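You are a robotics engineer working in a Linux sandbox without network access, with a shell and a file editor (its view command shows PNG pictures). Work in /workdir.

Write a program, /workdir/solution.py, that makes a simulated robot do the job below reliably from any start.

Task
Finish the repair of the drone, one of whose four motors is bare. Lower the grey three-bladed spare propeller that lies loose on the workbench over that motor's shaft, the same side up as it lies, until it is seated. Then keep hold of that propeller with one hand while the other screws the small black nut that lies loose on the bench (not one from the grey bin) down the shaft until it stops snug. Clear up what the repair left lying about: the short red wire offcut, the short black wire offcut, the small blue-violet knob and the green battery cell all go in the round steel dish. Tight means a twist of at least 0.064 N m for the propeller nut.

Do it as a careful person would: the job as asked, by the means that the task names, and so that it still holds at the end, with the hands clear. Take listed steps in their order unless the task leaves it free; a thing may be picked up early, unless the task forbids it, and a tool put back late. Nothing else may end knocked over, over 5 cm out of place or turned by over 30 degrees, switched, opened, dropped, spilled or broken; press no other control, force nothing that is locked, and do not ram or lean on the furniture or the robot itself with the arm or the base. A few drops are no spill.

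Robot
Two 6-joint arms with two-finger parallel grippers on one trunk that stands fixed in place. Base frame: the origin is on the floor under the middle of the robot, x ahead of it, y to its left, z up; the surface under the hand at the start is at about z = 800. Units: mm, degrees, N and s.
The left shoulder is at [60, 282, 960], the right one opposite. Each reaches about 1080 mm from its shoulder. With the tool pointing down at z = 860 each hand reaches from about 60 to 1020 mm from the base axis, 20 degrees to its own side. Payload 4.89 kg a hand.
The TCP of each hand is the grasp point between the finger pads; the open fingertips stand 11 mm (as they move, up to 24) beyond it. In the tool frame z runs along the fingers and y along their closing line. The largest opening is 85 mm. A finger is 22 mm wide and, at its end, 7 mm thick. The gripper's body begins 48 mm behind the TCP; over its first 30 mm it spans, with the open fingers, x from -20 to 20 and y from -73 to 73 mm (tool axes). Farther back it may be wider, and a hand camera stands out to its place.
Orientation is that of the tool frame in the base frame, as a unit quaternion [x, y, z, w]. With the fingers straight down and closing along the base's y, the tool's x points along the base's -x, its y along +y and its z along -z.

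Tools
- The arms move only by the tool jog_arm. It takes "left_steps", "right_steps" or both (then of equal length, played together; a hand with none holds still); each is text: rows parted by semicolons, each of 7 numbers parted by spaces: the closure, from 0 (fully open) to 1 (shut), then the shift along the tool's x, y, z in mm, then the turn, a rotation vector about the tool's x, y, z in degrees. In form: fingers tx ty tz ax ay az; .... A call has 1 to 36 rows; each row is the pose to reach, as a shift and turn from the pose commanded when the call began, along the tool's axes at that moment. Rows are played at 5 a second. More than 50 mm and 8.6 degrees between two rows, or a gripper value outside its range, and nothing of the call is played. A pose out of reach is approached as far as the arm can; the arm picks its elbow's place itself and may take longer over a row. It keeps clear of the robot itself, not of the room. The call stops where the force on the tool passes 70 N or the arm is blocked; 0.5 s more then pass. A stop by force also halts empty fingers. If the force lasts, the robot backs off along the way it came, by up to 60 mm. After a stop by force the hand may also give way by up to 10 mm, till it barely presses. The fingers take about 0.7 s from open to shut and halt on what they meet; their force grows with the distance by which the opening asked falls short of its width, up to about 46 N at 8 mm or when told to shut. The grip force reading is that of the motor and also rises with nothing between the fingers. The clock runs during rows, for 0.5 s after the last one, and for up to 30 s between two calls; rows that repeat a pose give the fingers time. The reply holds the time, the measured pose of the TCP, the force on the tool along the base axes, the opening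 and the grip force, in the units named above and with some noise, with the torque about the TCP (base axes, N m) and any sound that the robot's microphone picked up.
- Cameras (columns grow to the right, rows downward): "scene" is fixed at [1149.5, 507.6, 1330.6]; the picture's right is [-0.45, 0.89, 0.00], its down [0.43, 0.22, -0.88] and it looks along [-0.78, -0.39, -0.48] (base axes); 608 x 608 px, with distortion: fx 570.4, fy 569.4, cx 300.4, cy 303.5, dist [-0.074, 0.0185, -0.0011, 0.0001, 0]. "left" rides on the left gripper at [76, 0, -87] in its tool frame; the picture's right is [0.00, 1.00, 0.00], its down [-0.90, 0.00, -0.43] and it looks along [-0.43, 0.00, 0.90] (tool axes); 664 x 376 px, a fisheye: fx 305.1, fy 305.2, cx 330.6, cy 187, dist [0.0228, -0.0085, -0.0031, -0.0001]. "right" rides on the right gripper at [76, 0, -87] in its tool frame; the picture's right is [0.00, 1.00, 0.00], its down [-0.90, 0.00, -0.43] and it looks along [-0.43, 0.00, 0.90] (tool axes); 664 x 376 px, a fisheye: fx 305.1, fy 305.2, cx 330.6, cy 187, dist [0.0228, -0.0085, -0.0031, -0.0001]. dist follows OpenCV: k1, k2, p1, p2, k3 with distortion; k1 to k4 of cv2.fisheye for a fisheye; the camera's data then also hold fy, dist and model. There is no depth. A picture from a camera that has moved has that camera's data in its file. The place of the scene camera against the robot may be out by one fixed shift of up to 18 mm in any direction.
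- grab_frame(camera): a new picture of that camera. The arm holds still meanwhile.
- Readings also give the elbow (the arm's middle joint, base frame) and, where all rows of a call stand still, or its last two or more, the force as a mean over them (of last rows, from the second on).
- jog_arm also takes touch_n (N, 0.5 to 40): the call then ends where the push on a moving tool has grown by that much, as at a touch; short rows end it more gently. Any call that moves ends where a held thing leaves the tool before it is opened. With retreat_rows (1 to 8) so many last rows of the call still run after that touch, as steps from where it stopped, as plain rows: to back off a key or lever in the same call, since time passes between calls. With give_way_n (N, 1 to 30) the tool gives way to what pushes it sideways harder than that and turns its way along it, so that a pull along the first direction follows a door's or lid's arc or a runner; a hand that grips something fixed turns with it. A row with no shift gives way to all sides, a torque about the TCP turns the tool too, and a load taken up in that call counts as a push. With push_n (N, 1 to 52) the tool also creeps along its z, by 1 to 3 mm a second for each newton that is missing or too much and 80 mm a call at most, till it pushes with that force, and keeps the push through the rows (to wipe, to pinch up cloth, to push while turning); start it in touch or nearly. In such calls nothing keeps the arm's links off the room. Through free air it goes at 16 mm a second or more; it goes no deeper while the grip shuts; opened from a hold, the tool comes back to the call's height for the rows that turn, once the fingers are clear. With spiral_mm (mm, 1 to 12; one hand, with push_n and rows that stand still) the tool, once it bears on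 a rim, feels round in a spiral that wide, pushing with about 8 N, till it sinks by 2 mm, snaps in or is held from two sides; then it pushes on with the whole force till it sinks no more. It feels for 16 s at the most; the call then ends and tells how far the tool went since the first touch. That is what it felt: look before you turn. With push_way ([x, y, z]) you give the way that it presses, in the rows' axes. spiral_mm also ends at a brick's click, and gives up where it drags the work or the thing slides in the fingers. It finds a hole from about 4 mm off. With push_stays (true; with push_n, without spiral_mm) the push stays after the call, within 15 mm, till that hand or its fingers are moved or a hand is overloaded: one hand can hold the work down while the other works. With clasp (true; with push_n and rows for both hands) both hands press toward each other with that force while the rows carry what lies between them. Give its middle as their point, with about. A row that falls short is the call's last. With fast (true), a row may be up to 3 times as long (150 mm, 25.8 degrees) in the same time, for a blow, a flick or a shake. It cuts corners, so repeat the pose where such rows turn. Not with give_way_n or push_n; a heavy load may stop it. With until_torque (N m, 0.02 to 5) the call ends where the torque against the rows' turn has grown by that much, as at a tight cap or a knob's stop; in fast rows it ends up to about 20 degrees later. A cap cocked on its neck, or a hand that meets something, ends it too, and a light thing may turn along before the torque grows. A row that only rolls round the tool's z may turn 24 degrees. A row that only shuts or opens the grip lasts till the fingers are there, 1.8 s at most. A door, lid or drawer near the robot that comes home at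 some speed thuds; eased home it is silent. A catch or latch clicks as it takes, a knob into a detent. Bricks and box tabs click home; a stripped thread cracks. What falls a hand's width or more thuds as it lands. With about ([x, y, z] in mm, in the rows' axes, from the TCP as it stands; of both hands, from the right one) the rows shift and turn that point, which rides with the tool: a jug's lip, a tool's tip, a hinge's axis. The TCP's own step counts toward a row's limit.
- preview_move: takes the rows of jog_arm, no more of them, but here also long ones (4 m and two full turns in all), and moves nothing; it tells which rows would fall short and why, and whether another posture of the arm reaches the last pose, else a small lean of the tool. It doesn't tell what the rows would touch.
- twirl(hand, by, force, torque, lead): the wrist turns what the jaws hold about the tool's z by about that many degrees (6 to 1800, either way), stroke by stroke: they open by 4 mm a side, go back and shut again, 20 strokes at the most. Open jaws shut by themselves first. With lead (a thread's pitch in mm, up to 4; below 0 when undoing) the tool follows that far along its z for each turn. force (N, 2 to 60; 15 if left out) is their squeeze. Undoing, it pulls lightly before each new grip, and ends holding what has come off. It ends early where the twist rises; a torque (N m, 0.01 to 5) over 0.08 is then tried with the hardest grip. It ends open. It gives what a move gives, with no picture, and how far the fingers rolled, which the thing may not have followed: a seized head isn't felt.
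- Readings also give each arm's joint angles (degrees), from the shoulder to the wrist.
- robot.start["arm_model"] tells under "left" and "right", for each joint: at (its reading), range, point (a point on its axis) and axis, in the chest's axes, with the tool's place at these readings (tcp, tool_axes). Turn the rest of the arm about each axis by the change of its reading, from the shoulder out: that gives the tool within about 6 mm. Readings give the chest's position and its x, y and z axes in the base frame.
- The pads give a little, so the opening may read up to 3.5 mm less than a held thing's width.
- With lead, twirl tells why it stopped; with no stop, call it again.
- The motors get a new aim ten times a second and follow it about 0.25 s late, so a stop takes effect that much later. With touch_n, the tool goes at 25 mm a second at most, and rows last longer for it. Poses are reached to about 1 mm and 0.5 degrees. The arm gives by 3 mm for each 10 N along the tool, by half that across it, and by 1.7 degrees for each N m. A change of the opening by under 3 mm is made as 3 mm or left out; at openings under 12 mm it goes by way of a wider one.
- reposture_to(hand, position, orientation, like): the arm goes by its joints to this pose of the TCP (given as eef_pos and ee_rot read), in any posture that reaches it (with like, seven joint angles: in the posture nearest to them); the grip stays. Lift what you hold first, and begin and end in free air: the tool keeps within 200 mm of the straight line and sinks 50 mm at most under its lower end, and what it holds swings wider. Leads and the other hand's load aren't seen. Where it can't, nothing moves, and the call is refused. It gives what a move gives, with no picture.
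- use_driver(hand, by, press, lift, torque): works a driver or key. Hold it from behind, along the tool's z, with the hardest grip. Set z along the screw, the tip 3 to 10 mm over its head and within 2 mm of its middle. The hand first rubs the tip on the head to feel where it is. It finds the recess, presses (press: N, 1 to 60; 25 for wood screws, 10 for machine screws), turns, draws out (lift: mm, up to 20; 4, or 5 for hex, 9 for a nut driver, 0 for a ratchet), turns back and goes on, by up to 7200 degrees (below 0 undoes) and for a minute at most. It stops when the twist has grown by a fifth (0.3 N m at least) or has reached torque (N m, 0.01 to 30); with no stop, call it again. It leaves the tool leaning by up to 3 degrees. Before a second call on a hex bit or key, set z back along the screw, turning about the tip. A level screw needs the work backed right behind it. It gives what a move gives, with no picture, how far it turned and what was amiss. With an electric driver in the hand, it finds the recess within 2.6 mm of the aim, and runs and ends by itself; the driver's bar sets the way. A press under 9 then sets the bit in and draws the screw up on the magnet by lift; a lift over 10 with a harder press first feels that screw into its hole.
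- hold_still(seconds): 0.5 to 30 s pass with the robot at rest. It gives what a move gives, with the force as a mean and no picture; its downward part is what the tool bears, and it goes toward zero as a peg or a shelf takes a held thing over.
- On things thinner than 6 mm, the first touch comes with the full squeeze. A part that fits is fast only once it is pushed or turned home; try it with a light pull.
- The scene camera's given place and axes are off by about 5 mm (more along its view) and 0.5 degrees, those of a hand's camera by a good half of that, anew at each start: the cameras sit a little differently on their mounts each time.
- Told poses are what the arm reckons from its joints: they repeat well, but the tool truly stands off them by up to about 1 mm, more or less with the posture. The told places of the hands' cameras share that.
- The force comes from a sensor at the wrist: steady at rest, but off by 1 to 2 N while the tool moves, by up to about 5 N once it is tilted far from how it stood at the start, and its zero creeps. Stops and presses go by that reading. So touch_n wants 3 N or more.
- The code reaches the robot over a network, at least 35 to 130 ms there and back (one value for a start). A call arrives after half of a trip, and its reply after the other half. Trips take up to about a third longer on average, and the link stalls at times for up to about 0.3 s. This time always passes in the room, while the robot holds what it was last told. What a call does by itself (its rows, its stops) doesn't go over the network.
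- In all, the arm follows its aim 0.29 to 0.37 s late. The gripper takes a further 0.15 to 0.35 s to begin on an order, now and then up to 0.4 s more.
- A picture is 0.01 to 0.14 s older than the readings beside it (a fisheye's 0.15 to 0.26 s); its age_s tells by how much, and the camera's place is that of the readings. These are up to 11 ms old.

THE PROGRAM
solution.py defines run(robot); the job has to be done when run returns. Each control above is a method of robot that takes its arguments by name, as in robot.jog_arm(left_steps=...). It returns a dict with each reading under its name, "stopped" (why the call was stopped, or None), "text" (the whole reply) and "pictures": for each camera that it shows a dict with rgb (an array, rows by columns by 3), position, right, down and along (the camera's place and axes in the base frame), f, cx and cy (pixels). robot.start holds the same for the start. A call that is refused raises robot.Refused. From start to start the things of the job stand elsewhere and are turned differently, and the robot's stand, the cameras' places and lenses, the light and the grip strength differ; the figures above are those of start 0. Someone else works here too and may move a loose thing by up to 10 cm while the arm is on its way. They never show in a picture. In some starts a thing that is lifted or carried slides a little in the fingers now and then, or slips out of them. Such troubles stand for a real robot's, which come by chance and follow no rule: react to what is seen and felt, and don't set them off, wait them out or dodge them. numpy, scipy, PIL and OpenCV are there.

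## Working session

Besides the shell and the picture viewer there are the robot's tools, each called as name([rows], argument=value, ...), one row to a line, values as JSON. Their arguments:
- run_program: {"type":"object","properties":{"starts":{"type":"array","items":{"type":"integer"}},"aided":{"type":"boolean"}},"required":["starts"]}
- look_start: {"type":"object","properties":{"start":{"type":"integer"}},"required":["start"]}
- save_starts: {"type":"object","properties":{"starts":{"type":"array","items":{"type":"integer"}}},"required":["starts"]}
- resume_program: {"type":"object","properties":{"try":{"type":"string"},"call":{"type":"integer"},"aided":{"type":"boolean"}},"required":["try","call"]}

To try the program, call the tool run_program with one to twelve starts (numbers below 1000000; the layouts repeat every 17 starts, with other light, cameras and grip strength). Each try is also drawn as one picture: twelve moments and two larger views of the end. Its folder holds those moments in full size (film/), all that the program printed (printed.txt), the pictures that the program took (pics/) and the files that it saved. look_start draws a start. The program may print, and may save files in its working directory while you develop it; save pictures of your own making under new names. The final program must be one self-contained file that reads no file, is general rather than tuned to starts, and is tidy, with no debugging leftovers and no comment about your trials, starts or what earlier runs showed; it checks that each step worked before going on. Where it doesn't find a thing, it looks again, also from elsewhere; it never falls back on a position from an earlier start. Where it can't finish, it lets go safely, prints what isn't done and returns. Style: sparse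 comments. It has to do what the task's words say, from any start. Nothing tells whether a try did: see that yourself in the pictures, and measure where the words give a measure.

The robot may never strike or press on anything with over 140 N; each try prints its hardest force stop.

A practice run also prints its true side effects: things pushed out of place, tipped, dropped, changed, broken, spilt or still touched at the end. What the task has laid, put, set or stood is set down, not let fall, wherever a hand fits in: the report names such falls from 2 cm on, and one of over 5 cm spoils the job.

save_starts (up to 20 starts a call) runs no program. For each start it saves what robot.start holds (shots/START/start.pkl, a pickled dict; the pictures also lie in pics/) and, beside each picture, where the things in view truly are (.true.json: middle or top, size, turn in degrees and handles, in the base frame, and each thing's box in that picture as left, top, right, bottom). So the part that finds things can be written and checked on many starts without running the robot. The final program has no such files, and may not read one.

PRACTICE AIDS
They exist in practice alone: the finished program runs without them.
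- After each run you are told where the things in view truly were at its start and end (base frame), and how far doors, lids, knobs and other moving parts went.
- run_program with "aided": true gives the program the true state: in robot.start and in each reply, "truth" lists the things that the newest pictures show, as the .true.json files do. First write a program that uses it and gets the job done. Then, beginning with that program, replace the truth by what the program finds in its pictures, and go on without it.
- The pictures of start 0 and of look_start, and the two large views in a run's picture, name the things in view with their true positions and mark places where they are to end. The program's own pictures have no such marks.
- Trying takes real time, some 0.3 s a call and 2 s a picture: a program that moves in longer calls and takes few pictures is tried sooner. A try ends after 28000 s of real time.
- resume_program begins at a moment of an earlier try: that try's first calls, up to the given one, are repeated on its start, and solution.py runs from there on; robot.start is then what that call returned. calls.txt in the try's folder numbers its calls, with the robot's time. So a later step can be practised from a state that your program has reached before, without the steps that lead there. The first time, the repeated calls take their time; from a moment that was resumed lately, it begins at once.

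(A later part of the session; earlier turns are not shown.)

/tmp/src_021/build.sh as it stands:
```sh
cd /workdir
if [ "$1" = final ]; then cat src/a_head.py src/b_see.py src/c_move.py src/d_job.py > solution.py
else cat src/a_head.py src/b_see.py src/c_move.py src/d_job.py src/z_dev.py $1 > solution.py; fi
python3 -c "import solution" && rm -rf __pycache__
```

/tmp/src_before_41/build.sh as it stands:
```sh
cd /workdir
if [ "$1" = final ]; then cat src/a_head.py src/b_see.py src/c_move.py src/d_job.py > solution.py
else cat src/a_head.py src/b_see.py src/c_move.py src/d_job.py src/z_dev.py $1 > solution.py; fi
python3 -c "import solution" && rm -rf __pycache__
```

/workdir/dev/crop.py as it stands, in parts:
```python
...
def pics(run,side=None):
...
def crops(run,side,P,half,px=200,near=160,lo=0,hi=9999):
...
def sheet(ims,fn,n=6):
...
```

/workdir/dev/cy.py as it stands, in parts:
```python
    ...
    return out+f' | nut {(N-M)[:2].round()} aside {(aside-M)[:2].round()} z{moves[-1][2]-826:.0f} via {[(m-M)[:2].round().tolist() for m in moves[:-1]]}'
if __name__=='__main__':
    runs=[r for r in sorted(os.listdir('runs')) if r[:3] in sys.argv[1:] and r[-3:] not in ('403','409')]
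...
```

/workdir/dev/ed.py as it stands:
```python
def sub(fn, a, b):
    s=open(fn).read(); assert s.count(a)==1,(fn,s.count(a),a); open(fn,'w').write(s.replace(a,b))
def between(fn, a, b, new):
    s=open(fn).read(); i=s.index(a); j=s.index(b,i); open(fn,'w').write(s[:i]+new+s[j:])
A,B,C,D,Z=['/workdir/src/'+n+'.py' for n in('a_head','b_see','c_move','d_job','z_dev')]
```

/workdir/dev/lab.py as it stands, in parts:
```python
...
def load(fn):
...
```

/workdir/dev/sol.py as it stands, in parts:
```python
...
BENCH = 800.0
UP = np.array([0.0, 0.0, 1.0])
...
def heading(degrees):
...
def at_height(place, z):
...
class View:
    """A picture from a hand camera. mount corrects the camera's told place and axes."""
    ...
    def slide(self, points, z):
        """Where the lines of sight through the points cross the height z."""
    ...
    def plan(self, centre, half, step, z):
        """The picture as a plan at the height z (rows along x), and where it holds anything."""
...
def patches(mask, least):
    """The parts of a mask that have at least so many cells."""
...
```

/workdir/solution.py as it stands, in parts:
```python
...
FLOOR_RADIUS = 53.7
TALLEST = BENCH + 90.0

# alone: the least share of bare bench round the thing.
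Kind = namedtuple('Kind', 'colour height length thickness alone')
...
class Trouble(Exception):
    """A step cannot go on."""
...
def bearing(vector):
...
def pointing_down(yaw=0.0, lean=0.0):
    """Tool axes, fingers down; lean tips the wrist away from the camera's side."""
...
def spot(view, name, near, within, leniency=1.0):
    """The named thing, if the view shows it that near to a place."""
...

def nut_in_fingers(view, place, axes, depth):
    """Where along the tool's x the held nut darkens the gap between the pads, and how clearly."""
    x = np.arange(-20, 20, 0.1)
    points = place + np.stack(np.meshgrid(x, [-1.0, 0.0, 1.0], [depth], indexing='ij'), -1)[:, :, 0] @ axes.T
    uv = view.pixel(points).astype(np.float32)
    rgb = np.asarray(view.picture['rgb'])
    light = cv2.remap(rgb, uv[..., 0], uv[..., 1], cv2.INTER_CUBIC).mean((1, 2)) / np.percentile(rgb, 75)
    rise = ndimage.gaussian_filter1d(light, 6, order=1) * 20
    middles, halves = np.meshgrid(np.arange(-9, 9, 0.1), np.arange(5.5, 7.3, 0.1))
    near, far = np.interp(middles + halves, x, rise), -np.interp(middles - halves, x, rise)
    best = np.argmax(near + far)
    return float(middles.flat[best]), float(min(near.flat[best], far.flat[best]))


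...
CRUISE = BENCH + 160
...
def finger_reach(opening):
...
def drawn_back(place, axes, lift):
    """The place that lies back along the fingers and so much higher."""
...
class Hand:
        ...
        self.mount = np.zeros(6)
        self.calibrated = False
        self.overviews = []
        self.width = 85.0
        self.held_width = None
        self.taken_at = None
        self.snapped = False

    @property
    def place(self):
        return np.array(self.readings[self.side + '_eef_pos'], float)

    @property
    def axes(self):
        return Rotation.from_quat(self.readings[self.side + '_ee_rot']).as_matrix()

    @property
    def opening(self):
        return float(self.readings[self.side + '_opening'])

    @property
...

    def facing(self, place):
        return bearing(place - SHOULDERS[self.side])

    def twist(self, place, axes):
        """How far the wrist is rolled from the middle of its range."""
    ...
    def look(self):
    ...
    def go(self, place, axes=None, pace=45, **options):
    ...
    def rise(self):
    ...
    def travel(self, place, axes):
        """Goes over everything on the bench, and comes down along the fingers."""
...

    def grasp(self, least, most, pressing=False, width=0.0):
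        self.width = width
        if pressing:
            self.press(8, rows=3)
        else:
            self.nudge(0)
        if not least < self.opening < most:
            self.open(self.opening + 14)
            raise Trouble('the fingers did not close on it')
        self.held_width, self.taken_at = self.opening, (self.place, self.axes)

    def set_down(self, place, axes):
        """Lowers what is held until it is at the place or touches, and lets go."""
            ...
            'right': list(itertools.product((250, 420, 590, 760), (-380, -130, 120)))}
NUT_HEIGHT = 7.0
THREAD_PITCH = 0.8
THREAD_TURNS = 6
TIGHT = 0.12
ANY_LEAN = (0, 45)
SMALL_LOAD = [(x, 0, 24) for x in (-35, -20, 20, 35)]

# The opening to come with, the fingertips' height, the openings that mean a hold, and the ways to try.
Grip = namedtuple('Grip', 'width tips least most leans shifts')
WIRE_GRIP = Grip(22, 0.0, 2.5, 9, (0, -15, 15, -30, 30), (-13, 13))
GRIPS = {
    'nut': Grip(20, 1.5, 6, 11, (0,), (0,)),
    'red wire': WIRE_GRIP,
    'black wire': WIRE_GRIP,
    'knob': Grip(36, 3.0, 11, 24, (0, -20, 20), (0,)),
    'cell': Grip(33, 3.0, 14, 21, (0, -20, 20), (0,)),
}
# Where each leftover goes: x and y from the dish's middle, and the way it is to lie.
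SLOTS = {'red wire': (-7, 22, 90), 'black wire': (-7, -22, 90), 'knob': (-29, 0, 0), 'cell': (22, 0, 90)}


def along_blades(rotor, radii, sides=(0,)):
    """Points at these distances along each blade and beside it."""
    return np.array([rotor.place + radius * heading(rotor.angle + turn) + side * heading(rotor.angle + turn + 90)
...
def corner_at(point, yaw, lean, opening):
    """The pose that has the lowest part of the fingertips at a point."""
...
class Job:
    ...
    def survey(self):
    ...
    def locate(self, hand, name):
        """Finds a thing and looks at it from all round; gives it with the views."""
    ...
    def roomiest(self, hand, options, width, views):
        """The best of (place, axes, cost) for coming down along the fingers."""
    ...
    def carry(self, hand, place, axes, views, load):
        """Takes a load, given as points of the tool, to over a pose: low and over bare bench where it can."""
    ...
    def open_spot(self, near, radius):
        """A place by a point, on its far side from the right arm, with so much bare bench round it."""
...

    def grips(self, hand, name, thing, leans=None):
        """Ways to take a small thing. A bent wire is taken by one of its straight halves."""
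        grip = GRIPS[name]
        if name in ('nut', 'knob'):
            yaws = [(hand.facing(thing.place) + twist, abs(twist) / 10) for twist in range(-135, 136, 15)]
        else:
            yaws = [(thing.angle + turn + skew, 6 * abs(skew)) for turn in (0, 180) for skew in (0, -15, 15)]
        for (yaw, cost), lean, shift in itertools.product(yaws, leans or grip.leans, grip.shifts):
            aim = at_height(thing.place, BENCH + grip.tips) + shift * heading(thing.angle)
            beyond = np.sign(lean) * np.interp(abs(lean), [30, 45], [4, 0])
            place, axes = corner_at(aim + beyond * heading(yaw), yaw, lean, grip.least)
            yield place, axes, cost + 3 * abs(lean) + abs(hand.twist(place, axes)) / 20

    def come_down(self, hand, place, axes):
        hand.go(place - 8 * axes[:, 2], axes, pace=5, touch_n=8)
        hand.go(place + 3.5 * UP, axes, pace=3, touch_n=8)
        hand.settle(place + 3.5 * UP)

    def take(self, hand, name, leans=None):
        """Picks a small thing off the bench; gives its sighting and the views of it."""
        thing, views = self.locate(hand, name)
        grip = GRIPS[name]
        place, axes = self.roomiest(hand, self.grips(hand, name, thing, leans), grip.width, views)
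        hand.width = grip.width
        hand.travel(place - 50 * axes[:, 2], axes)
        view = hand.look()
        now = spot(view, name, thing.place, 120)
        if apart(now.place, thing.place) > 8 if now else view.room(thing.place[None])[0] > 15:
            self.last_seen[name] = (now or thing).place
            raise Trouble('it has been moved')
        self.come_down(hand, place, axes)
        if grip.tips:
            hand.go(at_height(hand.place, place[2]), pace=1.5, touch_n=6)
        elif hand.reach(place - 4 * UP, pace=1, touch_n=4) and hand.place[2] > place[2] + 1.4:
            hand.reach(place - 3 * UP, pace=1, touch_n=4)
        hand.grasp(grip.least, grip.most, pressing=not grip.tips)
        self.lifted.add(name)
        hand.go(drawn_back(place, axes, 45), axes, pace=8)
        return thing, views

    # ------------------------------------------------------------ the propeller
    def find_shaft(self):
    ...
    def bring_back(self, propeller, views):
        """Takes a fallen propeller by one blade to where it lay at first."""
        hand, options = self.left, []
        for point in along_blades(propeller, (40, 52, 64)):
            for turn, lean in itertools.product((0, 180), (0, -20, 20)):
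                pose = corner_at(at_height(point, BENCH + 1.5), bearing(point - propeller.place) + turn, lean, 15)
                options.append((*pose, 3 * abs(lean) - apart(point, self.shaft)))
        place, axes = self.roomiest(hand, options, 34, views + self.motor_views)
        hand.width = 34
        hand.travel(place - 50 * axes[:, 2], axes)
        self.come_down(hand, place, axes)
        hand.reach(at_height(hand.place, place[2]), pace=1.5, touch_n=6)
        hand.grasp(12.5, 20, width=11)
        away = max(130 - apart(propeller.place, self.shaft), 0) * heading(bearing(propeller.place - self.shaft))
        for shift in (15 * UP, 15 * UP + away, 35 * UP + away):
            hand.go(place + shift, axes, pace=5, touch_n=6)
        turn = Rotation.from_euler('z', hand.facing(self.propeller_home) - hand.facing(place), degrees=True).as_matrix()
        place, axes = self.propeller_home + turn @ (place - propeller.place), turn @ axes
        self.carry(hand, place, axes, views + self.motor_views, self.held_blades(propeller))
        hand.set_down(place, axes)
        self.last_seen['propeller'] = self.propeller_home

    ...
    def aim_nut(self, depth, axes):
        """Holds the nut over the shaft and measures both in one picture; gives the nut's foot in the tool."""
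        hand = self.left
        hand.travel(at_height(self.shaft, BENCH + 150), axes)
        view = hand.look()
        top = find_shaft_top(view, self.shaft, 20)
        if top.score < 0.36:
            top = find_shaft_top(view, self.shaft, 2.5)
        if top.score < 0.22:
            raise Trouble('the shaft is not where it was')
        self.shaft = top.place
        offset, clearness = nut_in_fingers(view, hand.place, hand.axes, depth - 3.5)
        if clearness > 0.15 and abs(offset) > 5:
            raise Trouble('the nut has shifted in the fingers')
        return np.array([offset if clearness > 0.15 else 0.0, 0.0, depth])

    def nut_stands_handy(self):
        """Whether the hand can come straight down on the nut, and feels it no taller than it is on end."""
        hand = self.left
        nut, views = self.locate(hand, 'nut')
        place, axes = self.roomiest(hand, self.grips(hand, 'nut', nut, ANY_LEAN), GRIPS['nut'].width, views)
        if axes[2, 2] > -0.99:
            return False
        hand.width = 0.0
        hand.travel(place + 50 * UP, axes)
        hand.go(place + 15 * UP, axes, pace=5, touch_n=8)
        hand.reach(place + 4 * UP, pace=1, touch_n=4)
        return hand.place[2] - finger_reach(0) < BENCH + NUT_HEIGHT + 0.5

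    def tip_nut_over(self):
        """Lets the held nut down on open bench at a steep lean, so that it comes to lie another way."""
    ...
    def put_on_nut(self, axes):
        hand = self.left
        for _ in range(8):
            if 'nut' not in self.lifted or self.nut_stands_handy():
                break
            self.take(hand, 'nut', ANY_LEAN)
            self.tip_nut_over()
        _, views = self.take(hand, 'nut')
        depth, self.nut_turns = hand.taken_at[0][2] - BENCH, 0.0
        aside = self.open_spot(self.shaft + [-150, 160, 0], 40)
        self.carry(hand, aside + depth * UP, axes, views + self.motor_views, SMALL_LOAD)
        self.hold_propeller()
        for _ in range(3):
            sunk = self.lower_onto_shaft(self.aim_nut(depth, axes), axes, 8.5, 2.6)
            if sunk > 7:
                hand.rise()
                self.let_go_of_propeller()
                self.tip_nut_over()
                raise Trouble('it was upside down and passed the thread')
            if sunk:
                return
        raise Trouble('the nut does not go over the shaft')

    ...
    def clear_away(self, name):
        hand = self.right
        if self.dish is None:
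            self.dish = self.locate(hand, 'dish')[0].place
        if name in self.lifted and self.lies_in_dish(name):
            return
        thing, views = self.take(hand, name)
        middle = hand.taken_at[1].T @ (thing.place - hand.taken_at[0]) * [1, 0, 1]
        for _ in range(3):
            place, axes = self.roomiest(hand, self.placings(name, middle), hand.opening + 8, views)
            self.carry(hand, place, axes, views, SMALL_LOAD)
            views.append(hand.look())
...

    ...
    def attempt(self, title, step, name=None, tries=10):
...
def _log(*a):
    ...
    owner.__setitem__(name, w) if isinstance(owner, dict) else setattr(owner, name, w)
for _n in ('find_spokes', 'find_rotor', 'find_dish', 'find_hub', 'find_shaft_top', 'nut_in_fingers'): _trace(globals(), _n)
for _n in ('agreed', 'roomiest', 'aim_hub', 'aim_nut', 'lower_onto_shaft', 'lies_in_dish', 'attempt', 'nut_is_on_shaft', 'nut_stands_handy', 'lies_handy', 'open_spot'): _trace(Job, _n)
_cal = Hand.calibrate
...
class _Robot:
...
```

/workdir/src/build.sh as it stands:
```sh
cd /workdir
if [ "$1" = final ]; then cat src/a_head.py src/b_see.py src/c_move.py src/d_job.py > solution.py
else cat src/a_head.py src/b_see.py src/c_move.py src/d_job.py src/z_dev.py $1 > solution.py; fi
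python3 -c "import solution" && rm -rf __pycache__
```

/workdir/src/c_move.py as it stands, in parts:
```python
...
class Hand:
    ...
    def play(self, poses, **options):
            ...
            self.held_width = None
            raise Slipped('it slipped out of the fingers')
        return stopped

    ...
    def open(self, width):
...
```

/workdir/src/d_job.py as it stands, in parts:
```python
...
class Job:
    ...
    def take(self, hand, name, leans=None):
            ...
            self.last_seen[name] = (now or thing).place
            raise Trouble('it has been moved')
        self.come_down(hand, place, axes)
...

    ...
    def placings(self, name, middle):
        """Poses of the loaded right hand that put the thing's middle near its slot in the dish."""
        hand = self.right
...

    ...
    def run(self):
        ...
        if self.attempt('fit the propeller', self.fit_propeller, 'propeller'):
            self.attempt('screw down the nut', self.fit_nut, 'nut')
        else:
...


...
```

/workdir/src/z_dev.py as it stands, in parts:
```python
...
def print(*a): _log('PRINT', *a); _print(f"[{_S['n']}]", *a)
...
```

```bash
cd /workdir; for r in runs/029_* runs/030_* runs/033_* runs/041_* runs/042_* runs/043_*; do echo "$(basename $r): $(grep -v 'real ' $r/printed.txt | sed 's/^\[[0-9]*\] //; s/put the //; s/ in the dish//; s/it slipped out of the fingers/SLIP/; s/it has been moved/moved/; s/screw down the //; s/fit the //' | cut -c1-50 | uniq -c | awk '{$1=$1};1' | tr '\n' '|')"; done; ls dev; ls runs | cut -c1-3 | uniq -c | tr '\n' ' '
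```

```text
029_start10: 
029_start14: 
029_start16: 
029_start17: 
029_start18: 1 black wire: the fingers did not close on it|
029_start22: 
029_start26: 
029_start6: 
030_start100: 1 nut: SLIP|1 nut: the left hand did not get there (stopped in r|1 getting clear: the right hand did not get there (s|1 getting clear: SLIP|1 cell: moved|
030_start101: 1 red wire: SLIP|1 cell: moved|
030_start102: 
030_start103: 
030_start104: 
030_start105: 1 cell: the fingers did not close on it|
030_start106: 1 cell: moved|
030_start107: 
030_start108: 
030_start109: 
030_start110: 
030_start111: 
033_start200: 1 cell: SLIP|
033_start201: 
033_start202: 1 red wire: SLIP|1 cell: the fingers did not close on it|
033_start203: 4 nut: the grip shut on nothing|1 nut: the left hand did not get there (out of reach|1 getting clear: the left hand did not get there (ou|1 nut: the left hand did not get there (out of reach|1 getting clear: the left hand did not get there (ou|1 nut: the left hand did not get there (out of reach|1 getting clear: the left hand did not get there (ou|1 nut: the left hand did not get there (out of reach|1 getting clear: the left hand did not get there (ou|1 NOT DONE: nut|
033_start204: 
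033_start205: 1 knob: moved|
033_start206: 
033_start207: 8 propeller: it is nowhere to be seen|1 NOT DONE: propeller|1 NOT DONE: nut|8 red wire: the right hand did not get there (out of|1 NOT DONE: red wire|8 black wire: the right hand did not get there (out|1 NOT DONE: black wire|8 knob: the right hand did not get there (out of rea|1 NOT DONE: knob|6 cell: the right hand did not get there (out of rea|
033_start208: 
033_start209: 
033_start210: 
033_start211: 
041_start203: 
041_start207: 
041_start300: 
041_start301: 
041_start302: 
041_start303: 
042_start400: 1 cell: SLIP|
042_start401: 8 red wire: moved|1 NOT DONE: red wire|8 black wire: moved|1 NOT DONE: black wire|1 cell: moved|
042_start402: 
042_start403: 2 propeller: SLIP|1 propeller: the left hand did not get there (stoppe|1 propeller: the motor is not where it was|1 getting clear: the hand cannot get there|4 propeller: moved|1 NOT DONE: propeller|1 NOT DONE: nut|
042_start404: 
042_start405: 
042_start406: 2 black wire: SLIP|1 knob: moved|
042_start407: 
042_start408: 
042_start409: 1 propeller: SLIP|7 propeller: the hand cannot get there|1 NOT DONE: propeller|1 NOT DONE: nut|1 red wire: SLIP|1 cell: SLIP|
042_start410: 1 black wire: SLIP|1 cell: SLIP|
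042_start411: 
043_start400: 1 cell: SLIP|
043_start401: 1 cell: moved|1 cell: SLIP|
043_start403: 1 nut: SLIP|1 nut: the grip shut on nothing|8 nut: it is nowhere to be seen|1 NOT DONE: nut|
043_start409: 1 cell: SLIP|
base.py
cam.py
crop.py
cy.py
cy2.py
det.py
e1.py
e10.py
e11.py
e12.py
e13.py
e14.py
e15.py
e16.py
e17.py
e18.py
e19.py
e2.py
e20.py
e21.py
e22.py
e23.py
e24.py
e3.py
e4.py
e5.py
e6.py
e7.py
e8.py
e9.py
ed.py
lab.py
last.sh
lg.sh
m1.py
m2.py
m3.py
m4.py
m5.py
mg.py
mg2.py
mg3.py
mont.py
pl.py
s1.py
s2.py
s3.py
s4.py
s5.py
sc.py
sheet.py
sheet2.py
sol.py
sol_old.py
sum.sh
t1.py
t2.py
t3.py
t4.py
t5.py
t6.py
t7.py
wg.py
x.py
zoom.py
      1 002       1 003       1 004       1 005       1 006       1 007       1 008       1 009       1 010       1 011       1 012       1 013       1 015       1 016       2 017       3 018       4 019       1 020      10 021       1 022       1 023       1 024       1 025       1 026       1 027       2 028       8 029      12 030       3 031       3 032      12 033       1 034       1 035       1 036       1 037       1 038       1 039       1 040       6 041      12 042       4 043 
```

```bash
cd /workdir; cat > /tmp/q.py <<'EOF'
import sys; sys.path.insert(0,'/workdir/dev')
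from crop import *
run='043_start403'
import os
print([os.path.basename(f) for f in pics(run,'left')][14:70])
ims=[]
fs=pics(run,'left')
def c(P,lo,hi): return crops(run,'left',P,14,px=150,near=140,lo=lo,hi=hi)
EOF
python3 /tmp/q.py; ls runs/043_start403/pics | head -8; grep -c grab runs/043_start403/calls.txt;  grep -n grab runs/043_start403/calls.txt | awk -F: '{print NR":"$2}' | awk '{print $1}' | tr '\n' ' ' | cut -c1-900
```

```text
['070_left.png', '084_left.png', '119_left.png', '123_left.png', '126_left.png', '130_left.png', '134_left.png', '139_left.png', '163_left.png', '166_left.png', '176_left.png', '179_left.png', '184_left.png', '194_left.png', '197_left.png', '201_left.png', '205_left.png', '225_left.png', '228_left.png', '233_left.png', '242_left.png', '246_left.png', '250_left.png', '254_left.png', '274_left.png', '277_left.png', '281_left.png', '291_left.png', '294_left.png', '298_left.png', '302_left.png', '322_left.png', '325_left.png', '329_left.png', '339_left.png', '342_left.png', '346_left.png', '350_left.png', '369_left.png', '372_left.png', '377_left.png', '386_left.png', '389_left.png', '393_left.png', '398_left.png', '417_left.png', '420_left.png', '424_left.png', '434_left.png', '437_left.png', '442_left.png', '447_left.png', '467_left.png', '470_left.png', '474_left.png', '483_left.png']
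000_left.json
000_left.png
000_right.json
000_right.png
000_scene.json
000_scene.png
003_left.json
003_left.png
225
1:3 2:5 3:7 4:9 5:12 6:14 7:16 8:20 9:23 10:27 11:31 12:36 13:41 14:45 15:48 16:52 17:57 18:68 19:98 20:101 21:104 22:107 23:111 24:115 25:136 26:139 27:148 28:151 29:155 30:164 31:167 32:171 33:175 34:193 35:196 36:200 37:209 38:212 39:216 40:220 41:238 42:241 43:245 44:254 45:257 46:261 47:265 48:283 49:286 50:290 51:299 52:302 53:306 54:310 55:328 56:331 57:335 58:344 59:347 60:351 61:355 62:373 63:376 64:380 65:390 66:393 67:397 68:402 69:421 70:424 71:428 72:437 73:440 74:444 75:449 76:464 77:478 78:481 79:490 80:493 81:496 82:499 83:502 84:505 85:508 86:511 87:514 88:517 89:520 90:524 91:527 92:534 93:537 94:547 95:550 96:553 97:556 98:559 99:562 100:565 101:568 102:571 103:574 104:577 105:581 106:584 107:591 108:594 109:604 110:607 111:610 112:613 113:616 114:619 115:622 116:625 117:628 118:631 119:634 120:638 121:641 122:648 123:651 124:661 125:664 126:667 127:670 128:673 129:676
```

```bash
cd /workdir; cat > /tmp/q.py <<'EOF'
import sys; sys.path.insert(0,'/workdir/dev')
from crop import *
run='043_start403'
def c(P,lo,hi): return crops(run,'left',P,14,px=170,near=160,lo=lo,hi=hi)[:6]
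rows=[c((520,0,803),125,140),c((594.6,131,804),175,206),c((560,123,804),225,255),c((558,136,804),274,303),c((560,144,804),417,448),c((557.5,142.3,803),467,505)]
ims=[]
for r in rows: ims+=r+[r[0]*0]*(6-len(r))
sheet(ims,'nut.png')
print(pics(run,'left')[70:80])
EOF
python3 /tmp/q.py
```

```text
['/workdir/runs/043_start403/pics/487_left.png', '/workdir/runs/043_start403/pics/491_left.png', '/workdir/runs/043_start403/pics/496_left.png', '/workdir/runs/043_start403/pics/512_left.png', '/workdir/runs/043_start403/pics/527_left.png', '/workdir/runs/043_start403/pics/530_left.png', '/workdir/runs/043_start403/pics/539_left.png', '/workdir/runs/043_start403/pics/542_left.png', '/workdir/runs/043_start403/pics/545_left.png', '/workdir/runs/043_start403/pics/548_left.png']
```

View /workdir/v/nut.png

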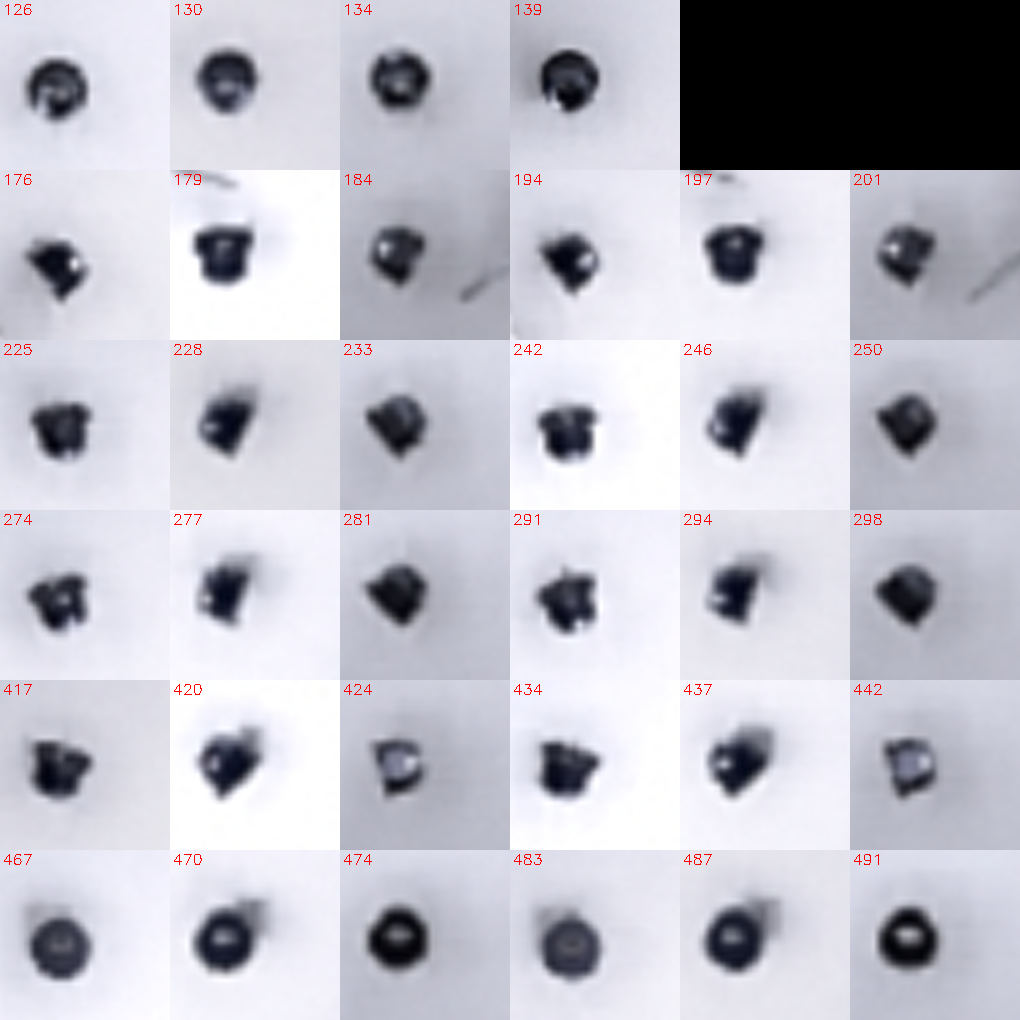

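```bash
cd /workdir; grep -h "calibrate left" runs/043_start403/log.txt; grep -h -B3 "open_spot" runs/04[13]_*/log.txt | grep -o "op [0-9.]*" | tr '\n' ' '; for r in runs/029_* runs/030_* runs/041_*; do grep -A12 "agreed (nut)" $r/log.txt | grep -o "op [0-9.]*$" | sed -n '7,9p' | tr '\n' ' '; echo -n '|'; done; echo
cat > dev/na.py <<'EOF'
import sys; sys.path.insert(0,'/workdir/dev')
from crop import *
import re, os
np.set_printoptions(precision=2,suppress=True,linewidth=200)
NUT_OUTLINE = ((5.0, -3.5), (5.0, -2.6), (4.4, 1.5), (3.5, 3.5))
def nut_axis(views, place, outline=NUT_OUTLINE, thr=0.55):
    around = heading(np.arange(0, 360, 15.0))
    middle = at_height(place, BENCH + 4)
    seen = []
    for view in views:
        light = view.plan(middle, 10, 0.1, middle[2])[0].mean(2)
        cells = np.argwhere(patches(light < thr * np.median(light), 1500)) * 0.1 - 10
        seen.append((cells @ around[:, :2].T).max(0))
    free = np.tile(around + UP, (len(views), 1))
    def misfit(top):
        turn = Rotation.align_vectors([top], [UP])[0]
        body = middle + turn.apply(np.concatenate([r * around + z * UP for r, z in outline]))
        body += (BENCH - body[:, 2].min()) * UP
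        error = np.ravel([s - ((v.slide(body, middle[2]) - middle) @ around.T).max(0) for v, s in zip(views, seen)])
        return np.std(error - free @ np.linalg.lstsq(free, error, rcond=None)[0])
    tops = [UP, -UP, *(around - 0.09 * UP)]
    m = np.array([misfit(t) for t in tops])
    return m[0], m[1], m[2:].min(), 15 * np.argmin(m[2:])
def samples(run):
    log=open(f'runs/{run}/log.txt').read().split('\n'); mount=None; truth=None
    grabs=[int(l.split()[0]) for l in open(f'runs/{run}/calls.txt') if 'grab' in l]
    fs=sorted(glob.glob(f'runs/{run}/pics/*t.png'),key=lambda f:int(os.path.basename(f).split('_')[0]))[2:]
    for l in log:
        if 'calibrate left' in l: mount=np.array(re.findall(r'\[([^\]]*)\]',l)[1].split(),float)
        m=re.findall(r"\('eller nut', (\d+), (-?\d+), (80\d), (-?[\d.]+), (\d+)\)",l)
        if m: truth=m[-1]
        if 'agreed (nut)' in l:
            n=int(l[1:].split()[0]); P=np.array(re.findall(r'S\(\[([^\]]*)\]',l)[0].split(),float)
            k=max(i for i,g in enumerate(grabs) if g<=n)
            yield n,P,truth,[View(load(f),mount) for f in fs[k-2:k+1]]
if __name__=='__main__':
    for run in sorted(os.listdir('runs')):
        if run[:3] in sys.argv[1:] and os.path.exists(f'runs/{run}/log.txt'):
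            for n,P,truth,V in samples(run):
                try: print(run,n,truth and truth[3:],np.array(nut_axis(V,P)))
                except Exception as e: print(run,n,'ERR',e)
EOF
python3 dev/na.py 043 041 030
```

```text
[27 46s] calibrate left [ 3.36  0.68 -4.18 -0.13  0.16 -0.04] [702.12  27.06] n 3 res 0.4
[41 60s] calibrate left [ 3.78  0.71 -6.86 -0.11  0.08 -0.05] [702.04  27.17] n 12 res 0.6
op 20.0 op 9.3 op 9.3 op 20.2 op 9.4 op 9.4 op 20.0 op 9.2 op 9.2 op 20.0 op 8.9 op 5.9 op 20.0 op 9.2 op 9.2 op 39.9 op 39.9 op 15.6 |op 9.1 op 40.2 op 40.2 |op 40.3 op 40.3 op 15.5 |op 40.3 op 40.3 op 15.7 |op 8.0 op 40.3 op 40.3 |op 40.5 op 40.5 op 15.7 |op 40.0 op 40.0 op 15.6 |op 9.2 op 39.9 op 39.9 |op 20.1 op 4.5 op 0.0 |op 40.3 op 40.3 op 15.6 |op 40.0 op 40.0 op 15.7 |op 40.3 op 40.3 op 15.7 |op 9.2 op 9.2 op 40.5 |op 40.4 op 40.4 op 15.9 |op 40.0 op 40.0 op 16.0 |op 40.3 op 40.3 op 15.7 |op 40.0 op 40.0 op 15.6 |op 8.1 op 40.3 op 40.3 |op 40.5 op 40.5 op 15.6 |op 40.3 op 40.3 op 15.6 |op 40.3 op 40.3 op 15.5 |op 39.6 op 39.6 op 15.8 |op 40.0 op 40.0 op 15.5 |op 9.0 op 40.6 op 40.6 |op 8.0 op 40.3 op 40.3 |op 7.9 op 40.0 op 40.0 |
030_start100 92 ('180.0', '0') [ 0.34  1.32  1.17 90.  ]
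030_start100 119 ('179.0', '0') [  0.35   1.3    1.16 210.  ]
030_start100 134 ('179.0', '0') [  0.28   1.22   1.08 210.  ]
030_start101 90 ('180.0', '0') [ 0.53  1.37  1.21 90.  ]
030_start102 106 ('180.0', '0') [ 0.41  1.48  1.33 90.  ]
030_start103 91 ('180.0', '0') [  0.27   1.09   0.94 105.  ]
030_start104 105 ('180.0', '0') [  0.39   1.16   1.02 210.  ]
030_start105 92 ('180.0', '0') [ 0.4   1.42  1.27 90.  ]
030_start106 107 ('180.0', '0') [ 0.29  1.26  1.12 90.  ]
030_start107 92 ('180.0', '0') [  0.49   0.85   0.75 210.  ]
030_start108 91 ('180.0', '0') [  0.33   0.95   0.84 210.  ]
030_start109 97 ('180.0', '0') [ 0.68  1.56  1.41 90.  ]
030_start110 91 ('180.0', '0') [  0.53   0.71   0.61 210.  ]
030_start111 90 ('180.0', '0') [ 0.37  0.88  0.77 75.  ]
041_start203 108 ('180.0', '0') [  0.43   1.48   1.32 210.  ]
041_start207 110 ('180.0', '0') [  0.45   0.84   0.73 210.  ]
041_start300 93 ('180.0', '0') [  0.63   1.69   1.52 210.  ]
041_start301 90 ('180.0', '0') [  0.35   1.41   1.26 195.  ]
041_start302 92 ('180.0', '0') [  0.32   1.09   0.96 210.  ]
041_start303 118 ('180.0', '0') [  0.27   0.98   0.86 195.  ]
043_start400 98 ('180.0', '0') [  0.52   0.89   0.79 195.  ]
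043_start401 110 ('180.0', '0') [  0.24   1.03   0.9  210.  ]
043_start403 111 ('180.0', '0') [  0.96   0.49   0.55 330.  ]
043_start403 155 ('-162.0', '95') [  1.68   0.88   0.9  105.  ]
043_start403 171 ('-162.0', '95') [  1.74   0.82   0.87 105.  ]
043_start403 200 ('-110.0', '95') [  1.72   0.77   0.78 345.  ]
043_start403 216 ('-110.0', '95') [  1.7    0.79   0.81 345.  ]
043_start403 245 ('90.0', '95') [1.68 0.75 0.75 0.  ]
043_start403 261 ('90.0', '95') [1.76 0.82 0.84 0.  ]
043_start403 290 ('5.0', '95') [ 1.76  0.83  0.86 90.  ]
043_start403 306 ('5.0', '95') [ 1.63  0.73  0.74 90.  ]
043_start403 335 ('97.0', '95') [1.65 0.73 0.72 0.  ]
043_start403 351 ('97.0', '95') [1.72 0.78 0.79 0.  ]
043_start403 380 ('58.0', '95') [  2.65   1.84   1.89 330.  ]
043_start403 397 ('58.0', '95') [  1.7    0.8    0.79 330.  ]
043_start403 428 ('-19.0', '180') [ 2.01  0.97  1.19 15.  ]
043_start403 444 ('-19.0', '180') [  2.     0.94   1.16 270.  ]
043_start409 98 ('180.0', '0') [  0.52   0.75   0.64 225.  ]
```

```bash
cd /workdir; cat > dev/na2.py <<'EOF'
from na import *
def nut_axis2(views, place, outline=NUT_OUTLINE, thr=0.55):
    around = heading(np.arange(0, 360, 15.0))
    middle = at_height(place, BENCH + 4)
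    seen = []
    for view in views:
        light = view.plan(middle, 10, 0.1, middle[2])[0].mean(2)
        cells = np.argwhere(patches(light < thr * np.median(light), 1500)) * 0.1 - 10
        seen.append((cells @ around[:, :2].T).max(0))
    def misfit(top):
        turn = Rotation.align_vectors([top], [UP])[0]
        body = middle + turn.apply(np.concatenate([r * around + z * UP for r, z in outline]))
        error = [s - ((v.slide(body, middle[2]) - middle) @ around.T).max(0) for v, s in zip(views, seen)]
        return np.sqrt((np.abs(np.fft.rfft(error)[:, 2:6]) ** 2).mean())/12
    tops = [UP, -UP, *(around - 0.09 * UP)]
    m = np.array([misfit(t) for t in tops])
    # apparent height
    A=[];b=[]
    for v,s in zip(views,seen):
        c=2*(s@around)/24; ray=(middle-v.origin)/(middle-v.origin)[2]
        A+= [[1,0,-ray[0]],[0,1,-ray[1]]]; b+=list(c[:2])
    hgt=np.linalg.lstsq(np.array(A),np.array(b),rcond=None)[0][2]+4
    return m[0], m[1], m[2:].min(), 15 * np.argmin(m[2:]), hgt
if __name__=='__main__':
    for run in sorted(os.listdir('runs')):
        if run[:3] in sys.argv[1:] and os.path.exists(f'runs/{run}/log.txt'):
            for n,P,truth,V in samples(run):
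                try: print(run,n,truth and truth[3:],np.array(nut_axis2(V,P)))
                except Exception as e: print(run,n,'ERR',e)
EOF
python3 dev/na2.py 043 041 030
```

```text
030_start100 92 ('180.0', '0') [  0.13   0.18   0.29 330.     1.43]
030_start100 119 ('179.0', '0') [  0.11   0.16   0.29 315.     1.5 ]
030_start100 134 ('179.0', '0') [  0.11   0.16   0.28 210.     1.75]
030_start101 90 ('180.0', '0') [  0.11   0.19   0.28 330.     1.43]
030_start102 106 ('180.0', '0') [  0.12   0.16   0.28 330.     0.94]
030_start103 91 ('180.0', '0') [  0.08   0.17   0.27 330.     2.15]
030_start104 105 ('180.0', '0') [  0.11   0.18   0.27 330.     2.08]
030_start105 92 ('180.0', '0') [  0.11   0.18   0.27 315.     1.29]
030_start106 107 ('180.0', '0') [  0.09   0.18   0.27 330.     1.68]
030_start107 92 ('180.0', '0') [  0.13   0.18   0.27 330.     3.05]
030_start108 91 ('180.0', '0') [  0.14   0.19   0.29 330.     2.6 ]
030_start109 97 ('180.0', '0') [  0.13   0.21   0.26 330.     1.02]
030_start110 91 ('180.0', '0') [  0.12   0.19   0.27 210.     3.42]
030_start111 90 ('180.0', '0') [  0.13   0.19   0.28 315.     2.87]
041_start203 108 ('180.0', '0') [  0.12   0.2    0.27 345.     0.95]
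041_start207 110 ('180.0', '0') [  0.14   0.21   0.28 330.     3.07]
041_start300 93 ('180.0', '0') [  0.11   0.18   0.27 330.     0.32]
041_start301 90 ('180.0', '0') [  0.12   0.18   0.28 195.     1.12]
041_start302 92 ('180.0', '0') [  0.12   0.18   0.27 210.     2.24]
041_start303 118 ('180.0', '0') [  0.11   0.16   0.28 195.     2.45]
043_start400 98 ('180.0', '0') [  0.12   0.17   0.28 195.     2.99]
043_start401 110 ('180.0', '0') [  0.1    0.17   0.27 210.     2.35]
043_start403 111 ('180.0', '0') [  0.13   0.18   0.3  210.     4.69]
043_start403 155 ('-162.0', '95') [  0.28   0.33   0.14 105.     7.34]
043_start403 171 ('-162.0', '95') [  0.24   0.31   0.14 105.     7.1 ]
043_start403 200 ('-110.0', '95') [  0.27   0.33   0.17 345.     7.05]
043_start403 216 ('-110.0', '95') [  0.29   0.34   0.19 345.     6.99]
043_start403 245 ('90.0', '95') [0.27 0.31 0.14 0.   6.92]
043_start403 261 ('90.0', '95') [0.26 0.31 0.16 0.   7.18]
043_start403 290 ('5.0', '95') [ 0.27  0.35  0.18 90.    7.12]
043_start403 306 ('5.0', '95') [ 0.27  0.34  0.18 90.    6.78]
043_start403 335 ('97.0', '95') [0.28 0.33 0.16 0.   6.87]
043_start403 351 ('97.0', '95') [0.28 0.33 0.17 0.   7.08]
043_start403 380 ('58.0', '95') [ 0.43  0.46  0.46 75.    8.99]
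043_start403 397 ('58.0', '95') [  0.33   0.39   0.24 330.     6.95]
043_start403 428 ('-19.0', '180') [0.27 0.27 0.34 0.   8.07]
043_start403 444 ('-19.0', '180') [ 0.26  0.25  0.33 15.    8.03]
043_start409 98 ('180.0', '0') [  0.14   0.21   0.26 345.     3.35]
```

```bash
cd /workdir; cp -r src /tmp/src_before_44; cat > /tmp/p.py <<'EOF'
import sys; sys.path.insert(0,'/workdir/dev')
from ed import *
sub(A, "TALLEST = BENCH + 90.0\n", "TALLEST = BENCH + 90.0\nNUT_OUTLINE = ((5.0, -3.5), (5.0, -2.6), (4.4, 1.5), (3.5, 3.5))\n")
sub(B, "def nut_in_fingers(", '''def nut_top(views, place):
    """The way from a loose nut's flange to its top, by the outline that fits the views best."""
    around, middle = heading(np.arange(0, 360, 15.0)), at_height(place, BENCH + 4)
    turns = Rotation.from_euler('yz', [(0, 0), (180, 0), *((95, yaw) for yaw in range(0, 360, 15))], degrees=True)
    body = np.concatenate([radius * around + z * UP for radius, z in NUT_OUTLINE])
    bodies, misfits = middle + body @ turns.inv().as_matrix(), np.zeros(len(turns))
    for view in views:
        if spot(view, 'nut', place, 5):
            light = view.plan(middle, 10, 0.1, middle[2])[0].mean(2)
            dark = patches(light < np.percentile(light, (3, 60)) @ (0.6, 0.4), 1000)
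            outline = (0.1 * np.argwhere(dark) @ around[:, :2].T).max(0, initial=-30)
            error = (view.slide(bodies, middle[2]) @ around.T).max(1) - outline
            # The lowest two harmonics are only blur and place.
            misfits += (np.abs(np.fft.rfft(error)[:, 2:6]) ** 2).sum(1)
    return turns[np.argmin(misfits)].apply(UP)


def nut_in_fingers(''')
between(D, "NUT_HEIGHT = 7.0", "# Where each leftover goes", '''THREAD_PITCH = 0.8
THREAD_TURNS = 6
TIGHT = 0.12
SMALL_LOAD = [(x, 0, 24) for x in (-35, -20, 20, 35)]

# Turns of the hand against a thing, each with its cost.
ANY_WAY = dict.fromkeys(range(0, 360, 15), 0)
ACROSS = {turn + skew: 6 * abs(skew) for turn in (0, 180) for skew in (0, -15, 15)}
ONE_WAY = {turn: 5 * abs(turn) for turn in range(-180, 180, 15)}
# The openings to come with and to ask for, those that mean a hold, the fingertips' height, and the ways to try.
Grip = namedtuple('Grip', 'width shut least most tips turns leans shifts')
WIRE_GRIP = Grip(22, 0, 2.5, 9, 0.0, ACROSS, (0, -15, 15, -30, 30), (-13, 13))
GRIPS = {
    'nut': Grip(20, 0, 7, 11, 1.5, ANY_WAY, (0, 45), (0,)),
    'nut on its side': Grip(20, 5, 6.3, 11, 1.5, ONE_WAY, (0, 45), (-4,)),
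    'nut on its head': Grip(20, 6, 7.3, 11, 1.5, ANY_WAY, (0, 45), (0,)),
    'red wire': WIRE_GRIP,
    'black wire': WIRE_GRIP,
    'knob': Grip(36, 0, 11, 24, 3.0, ANY_WAY, (0, -20, 20), (0,)),
    'cell': Grip(33, 0, 14, 21, 3.0, ACROSS, (0, -20, 20), (0,)),
}
''')
between(D, "    def grips(self", "    def come_down", '''    def grips(self, hand, thing, grip):
        """Ways to take a small thing. A bent wire is taken by one of its straight halves."""
        for (turn, cost), lean, shift in itertools.product(grip.turns.items(), grip.leans, grip.shifts):
            yaw = thing.angle + turn
            aim = at_height(thing.place, BENCH + grip.tips) + shift * heading(thing.angle)
            beyond = np.sign(lean) * np.interp(abs(lean), [30, 45], [4, 0])
            place, axes = corner_at(aim + beyond * heading(yaw), yaw, lean, grip.least)
            yield place, axes, cost + 3 * abs(lean) + abs(hand.twist(place, axes)) / 10

''')
between(D, "    def take(self", "        hand.width = grip.width", '''    def take(self, hand, name, thing, views, grip):
        """Picks a small thing off the bench."""
        place, axes = self.roomiest(hand, self.grips(hand, thing, grip), grip.width, views)
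''')
sub(D, "        hand.grasp(grip.least, grip.most, pressing=not grip.tips)\n", "        hand.grasp(grip.least, grip.most, grip.shut, pressing=not grip.tips)\n")
sub(D, """        hand.go(drawn_back(place, axes, 45), axes, pace=8)
        return thing, views
""", """        hand.go(drawn_back(place, axes, 45), axes, pace=8)
""")
sub(D, "hand.grasp(12.5, 20, width=11)", "hand.grasp(12.5, 20, 11)")
sub(C, "def grasp(self, least, most, pressing=False, width=0.0):", "def grasp(self, least, most, width=0.0, pressing=False):")
sub(C, "    def facing(self", '''    @property
    def lean(self):
        return float(np.degrees(np.arcsin(self.axes[2, 0])))

    def facing(self''')
between(D, "    def nut_stands_handy", "        aside = self.open_spot", '''    def move_nut(self, lean):
        """Lets the held nut down on open bench; by a steeper lean than it was taken with, it tips over."""
        hand = self.left
        spots = [np.array([x, y, BENCH + 1]) for x in range(360, 561, 40) for y in range(20, 421, 40)]
        options = [(*corner_at(point, hand.facing(point) + twist, lean, 9), 0) for point in spots for twist in (-90, 90)]
        place, axes = self.roomiest(hand, options, 60, self.overviews)
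        self.carry(hand, place, axes, self.motor_views, SMALL_LOAD)
        hand.set_down(place, axes)
        self.last_seen['nut'] = place + finger_reach(9) * axes[:, 2]
        hand.go(at_height(place, CRUISE), pace=15)

    def take_nut(self):
        """Picks the nut up from straight above. One that has fallen awkwardly is first stood on its flange."""
        hand = self.left
        for _ in range(8):
            nut, views = self.locate(hand, 'nut')
            top = nut_top(views, nut.place) if 'nut' in self.lifted else UP
            grip = GRIPS['nut' if top[2] > 0.5 else 'nut on its side' if top[2] > -0.5 else 'nut on its head']
            self.take(hand, 'nut', nut._replace(angle=bearing(-top)), views, grip)
            if hand.lean > 20:
                self.move_nut(hand.lean)
            elif top[2] > 0.5:
                self.check_nut()
                return views
            else:
                self.move_nut(60)
        raise Trouble('it will not stand on its flange')

    def check_nut(self):
        if self.left.opening < GRIPS['nut'].least:
            raise Trouble('the nut has shifted in the fingers')

    def put_on_nut(self, axes):
        hand = self.left
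        views = self.take_nut()
        depth, self.nut_turns = hand.taken_at[0][2] - BENCH, 0.0
''')
sub(D, "                self.tip_nut_over()\n", "                self.move_nut(60)\n")
sub(D, "        offset, clearness = nut_in_fingers(", "        self.check_nut()\n        offset, clearness = nut_in_fingers(")
sub(D, "        thing, views = self.take(hand, name)\n", "        thing, views = self.locate(hand, name)\n        self.take(hand, name, thing, views, GRIPS[name])\n")
sub(Z, "'nut_stands_handy', ", "")
sub(Z, "'nut_in_fingers'):", "'nut_in_fingers', 'nut_top'):")
EOF
python3 /tmp/p.py
cat > dev/e25.py <<'EOF'

def run(robot):
    j = Job(_Robot(robot)); j.survey(); j.find_shaft(); h = j.left
    rng = np.random.default_rng(int(abs(robot.start['left_eef_pos'][0]) * 10))
    for k in range(7):
        _log('ROUND', k)
        if not j.attempt('take nut', j.take_nut, 'nut', 3): break
        _log('HELD', h.opening); h.look()
        p = j.open_spot(j.shaft + [-130, 110, 0], 50)
        lean = (30, 60, 75)[k % 3]
        h.travel(at_height(p, CRUISE), pointing_down(h.facing(p) + rng.uniform(-90, 90), 0))
        h.go(at_height(p, BENCH + rng.uniform(80, 150)), pointing_down(bearing(h.axes[:, 1]) - 90, lean))
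        j.last_seen['nut'] = p; h.open(30); h.rise()
EOF
sh src/build.sh dev/e25.py; grep -n "NUT_HEIGHT\|ANY_LEAN\|tip_nut" solution.py
```

```text
(no output)
```

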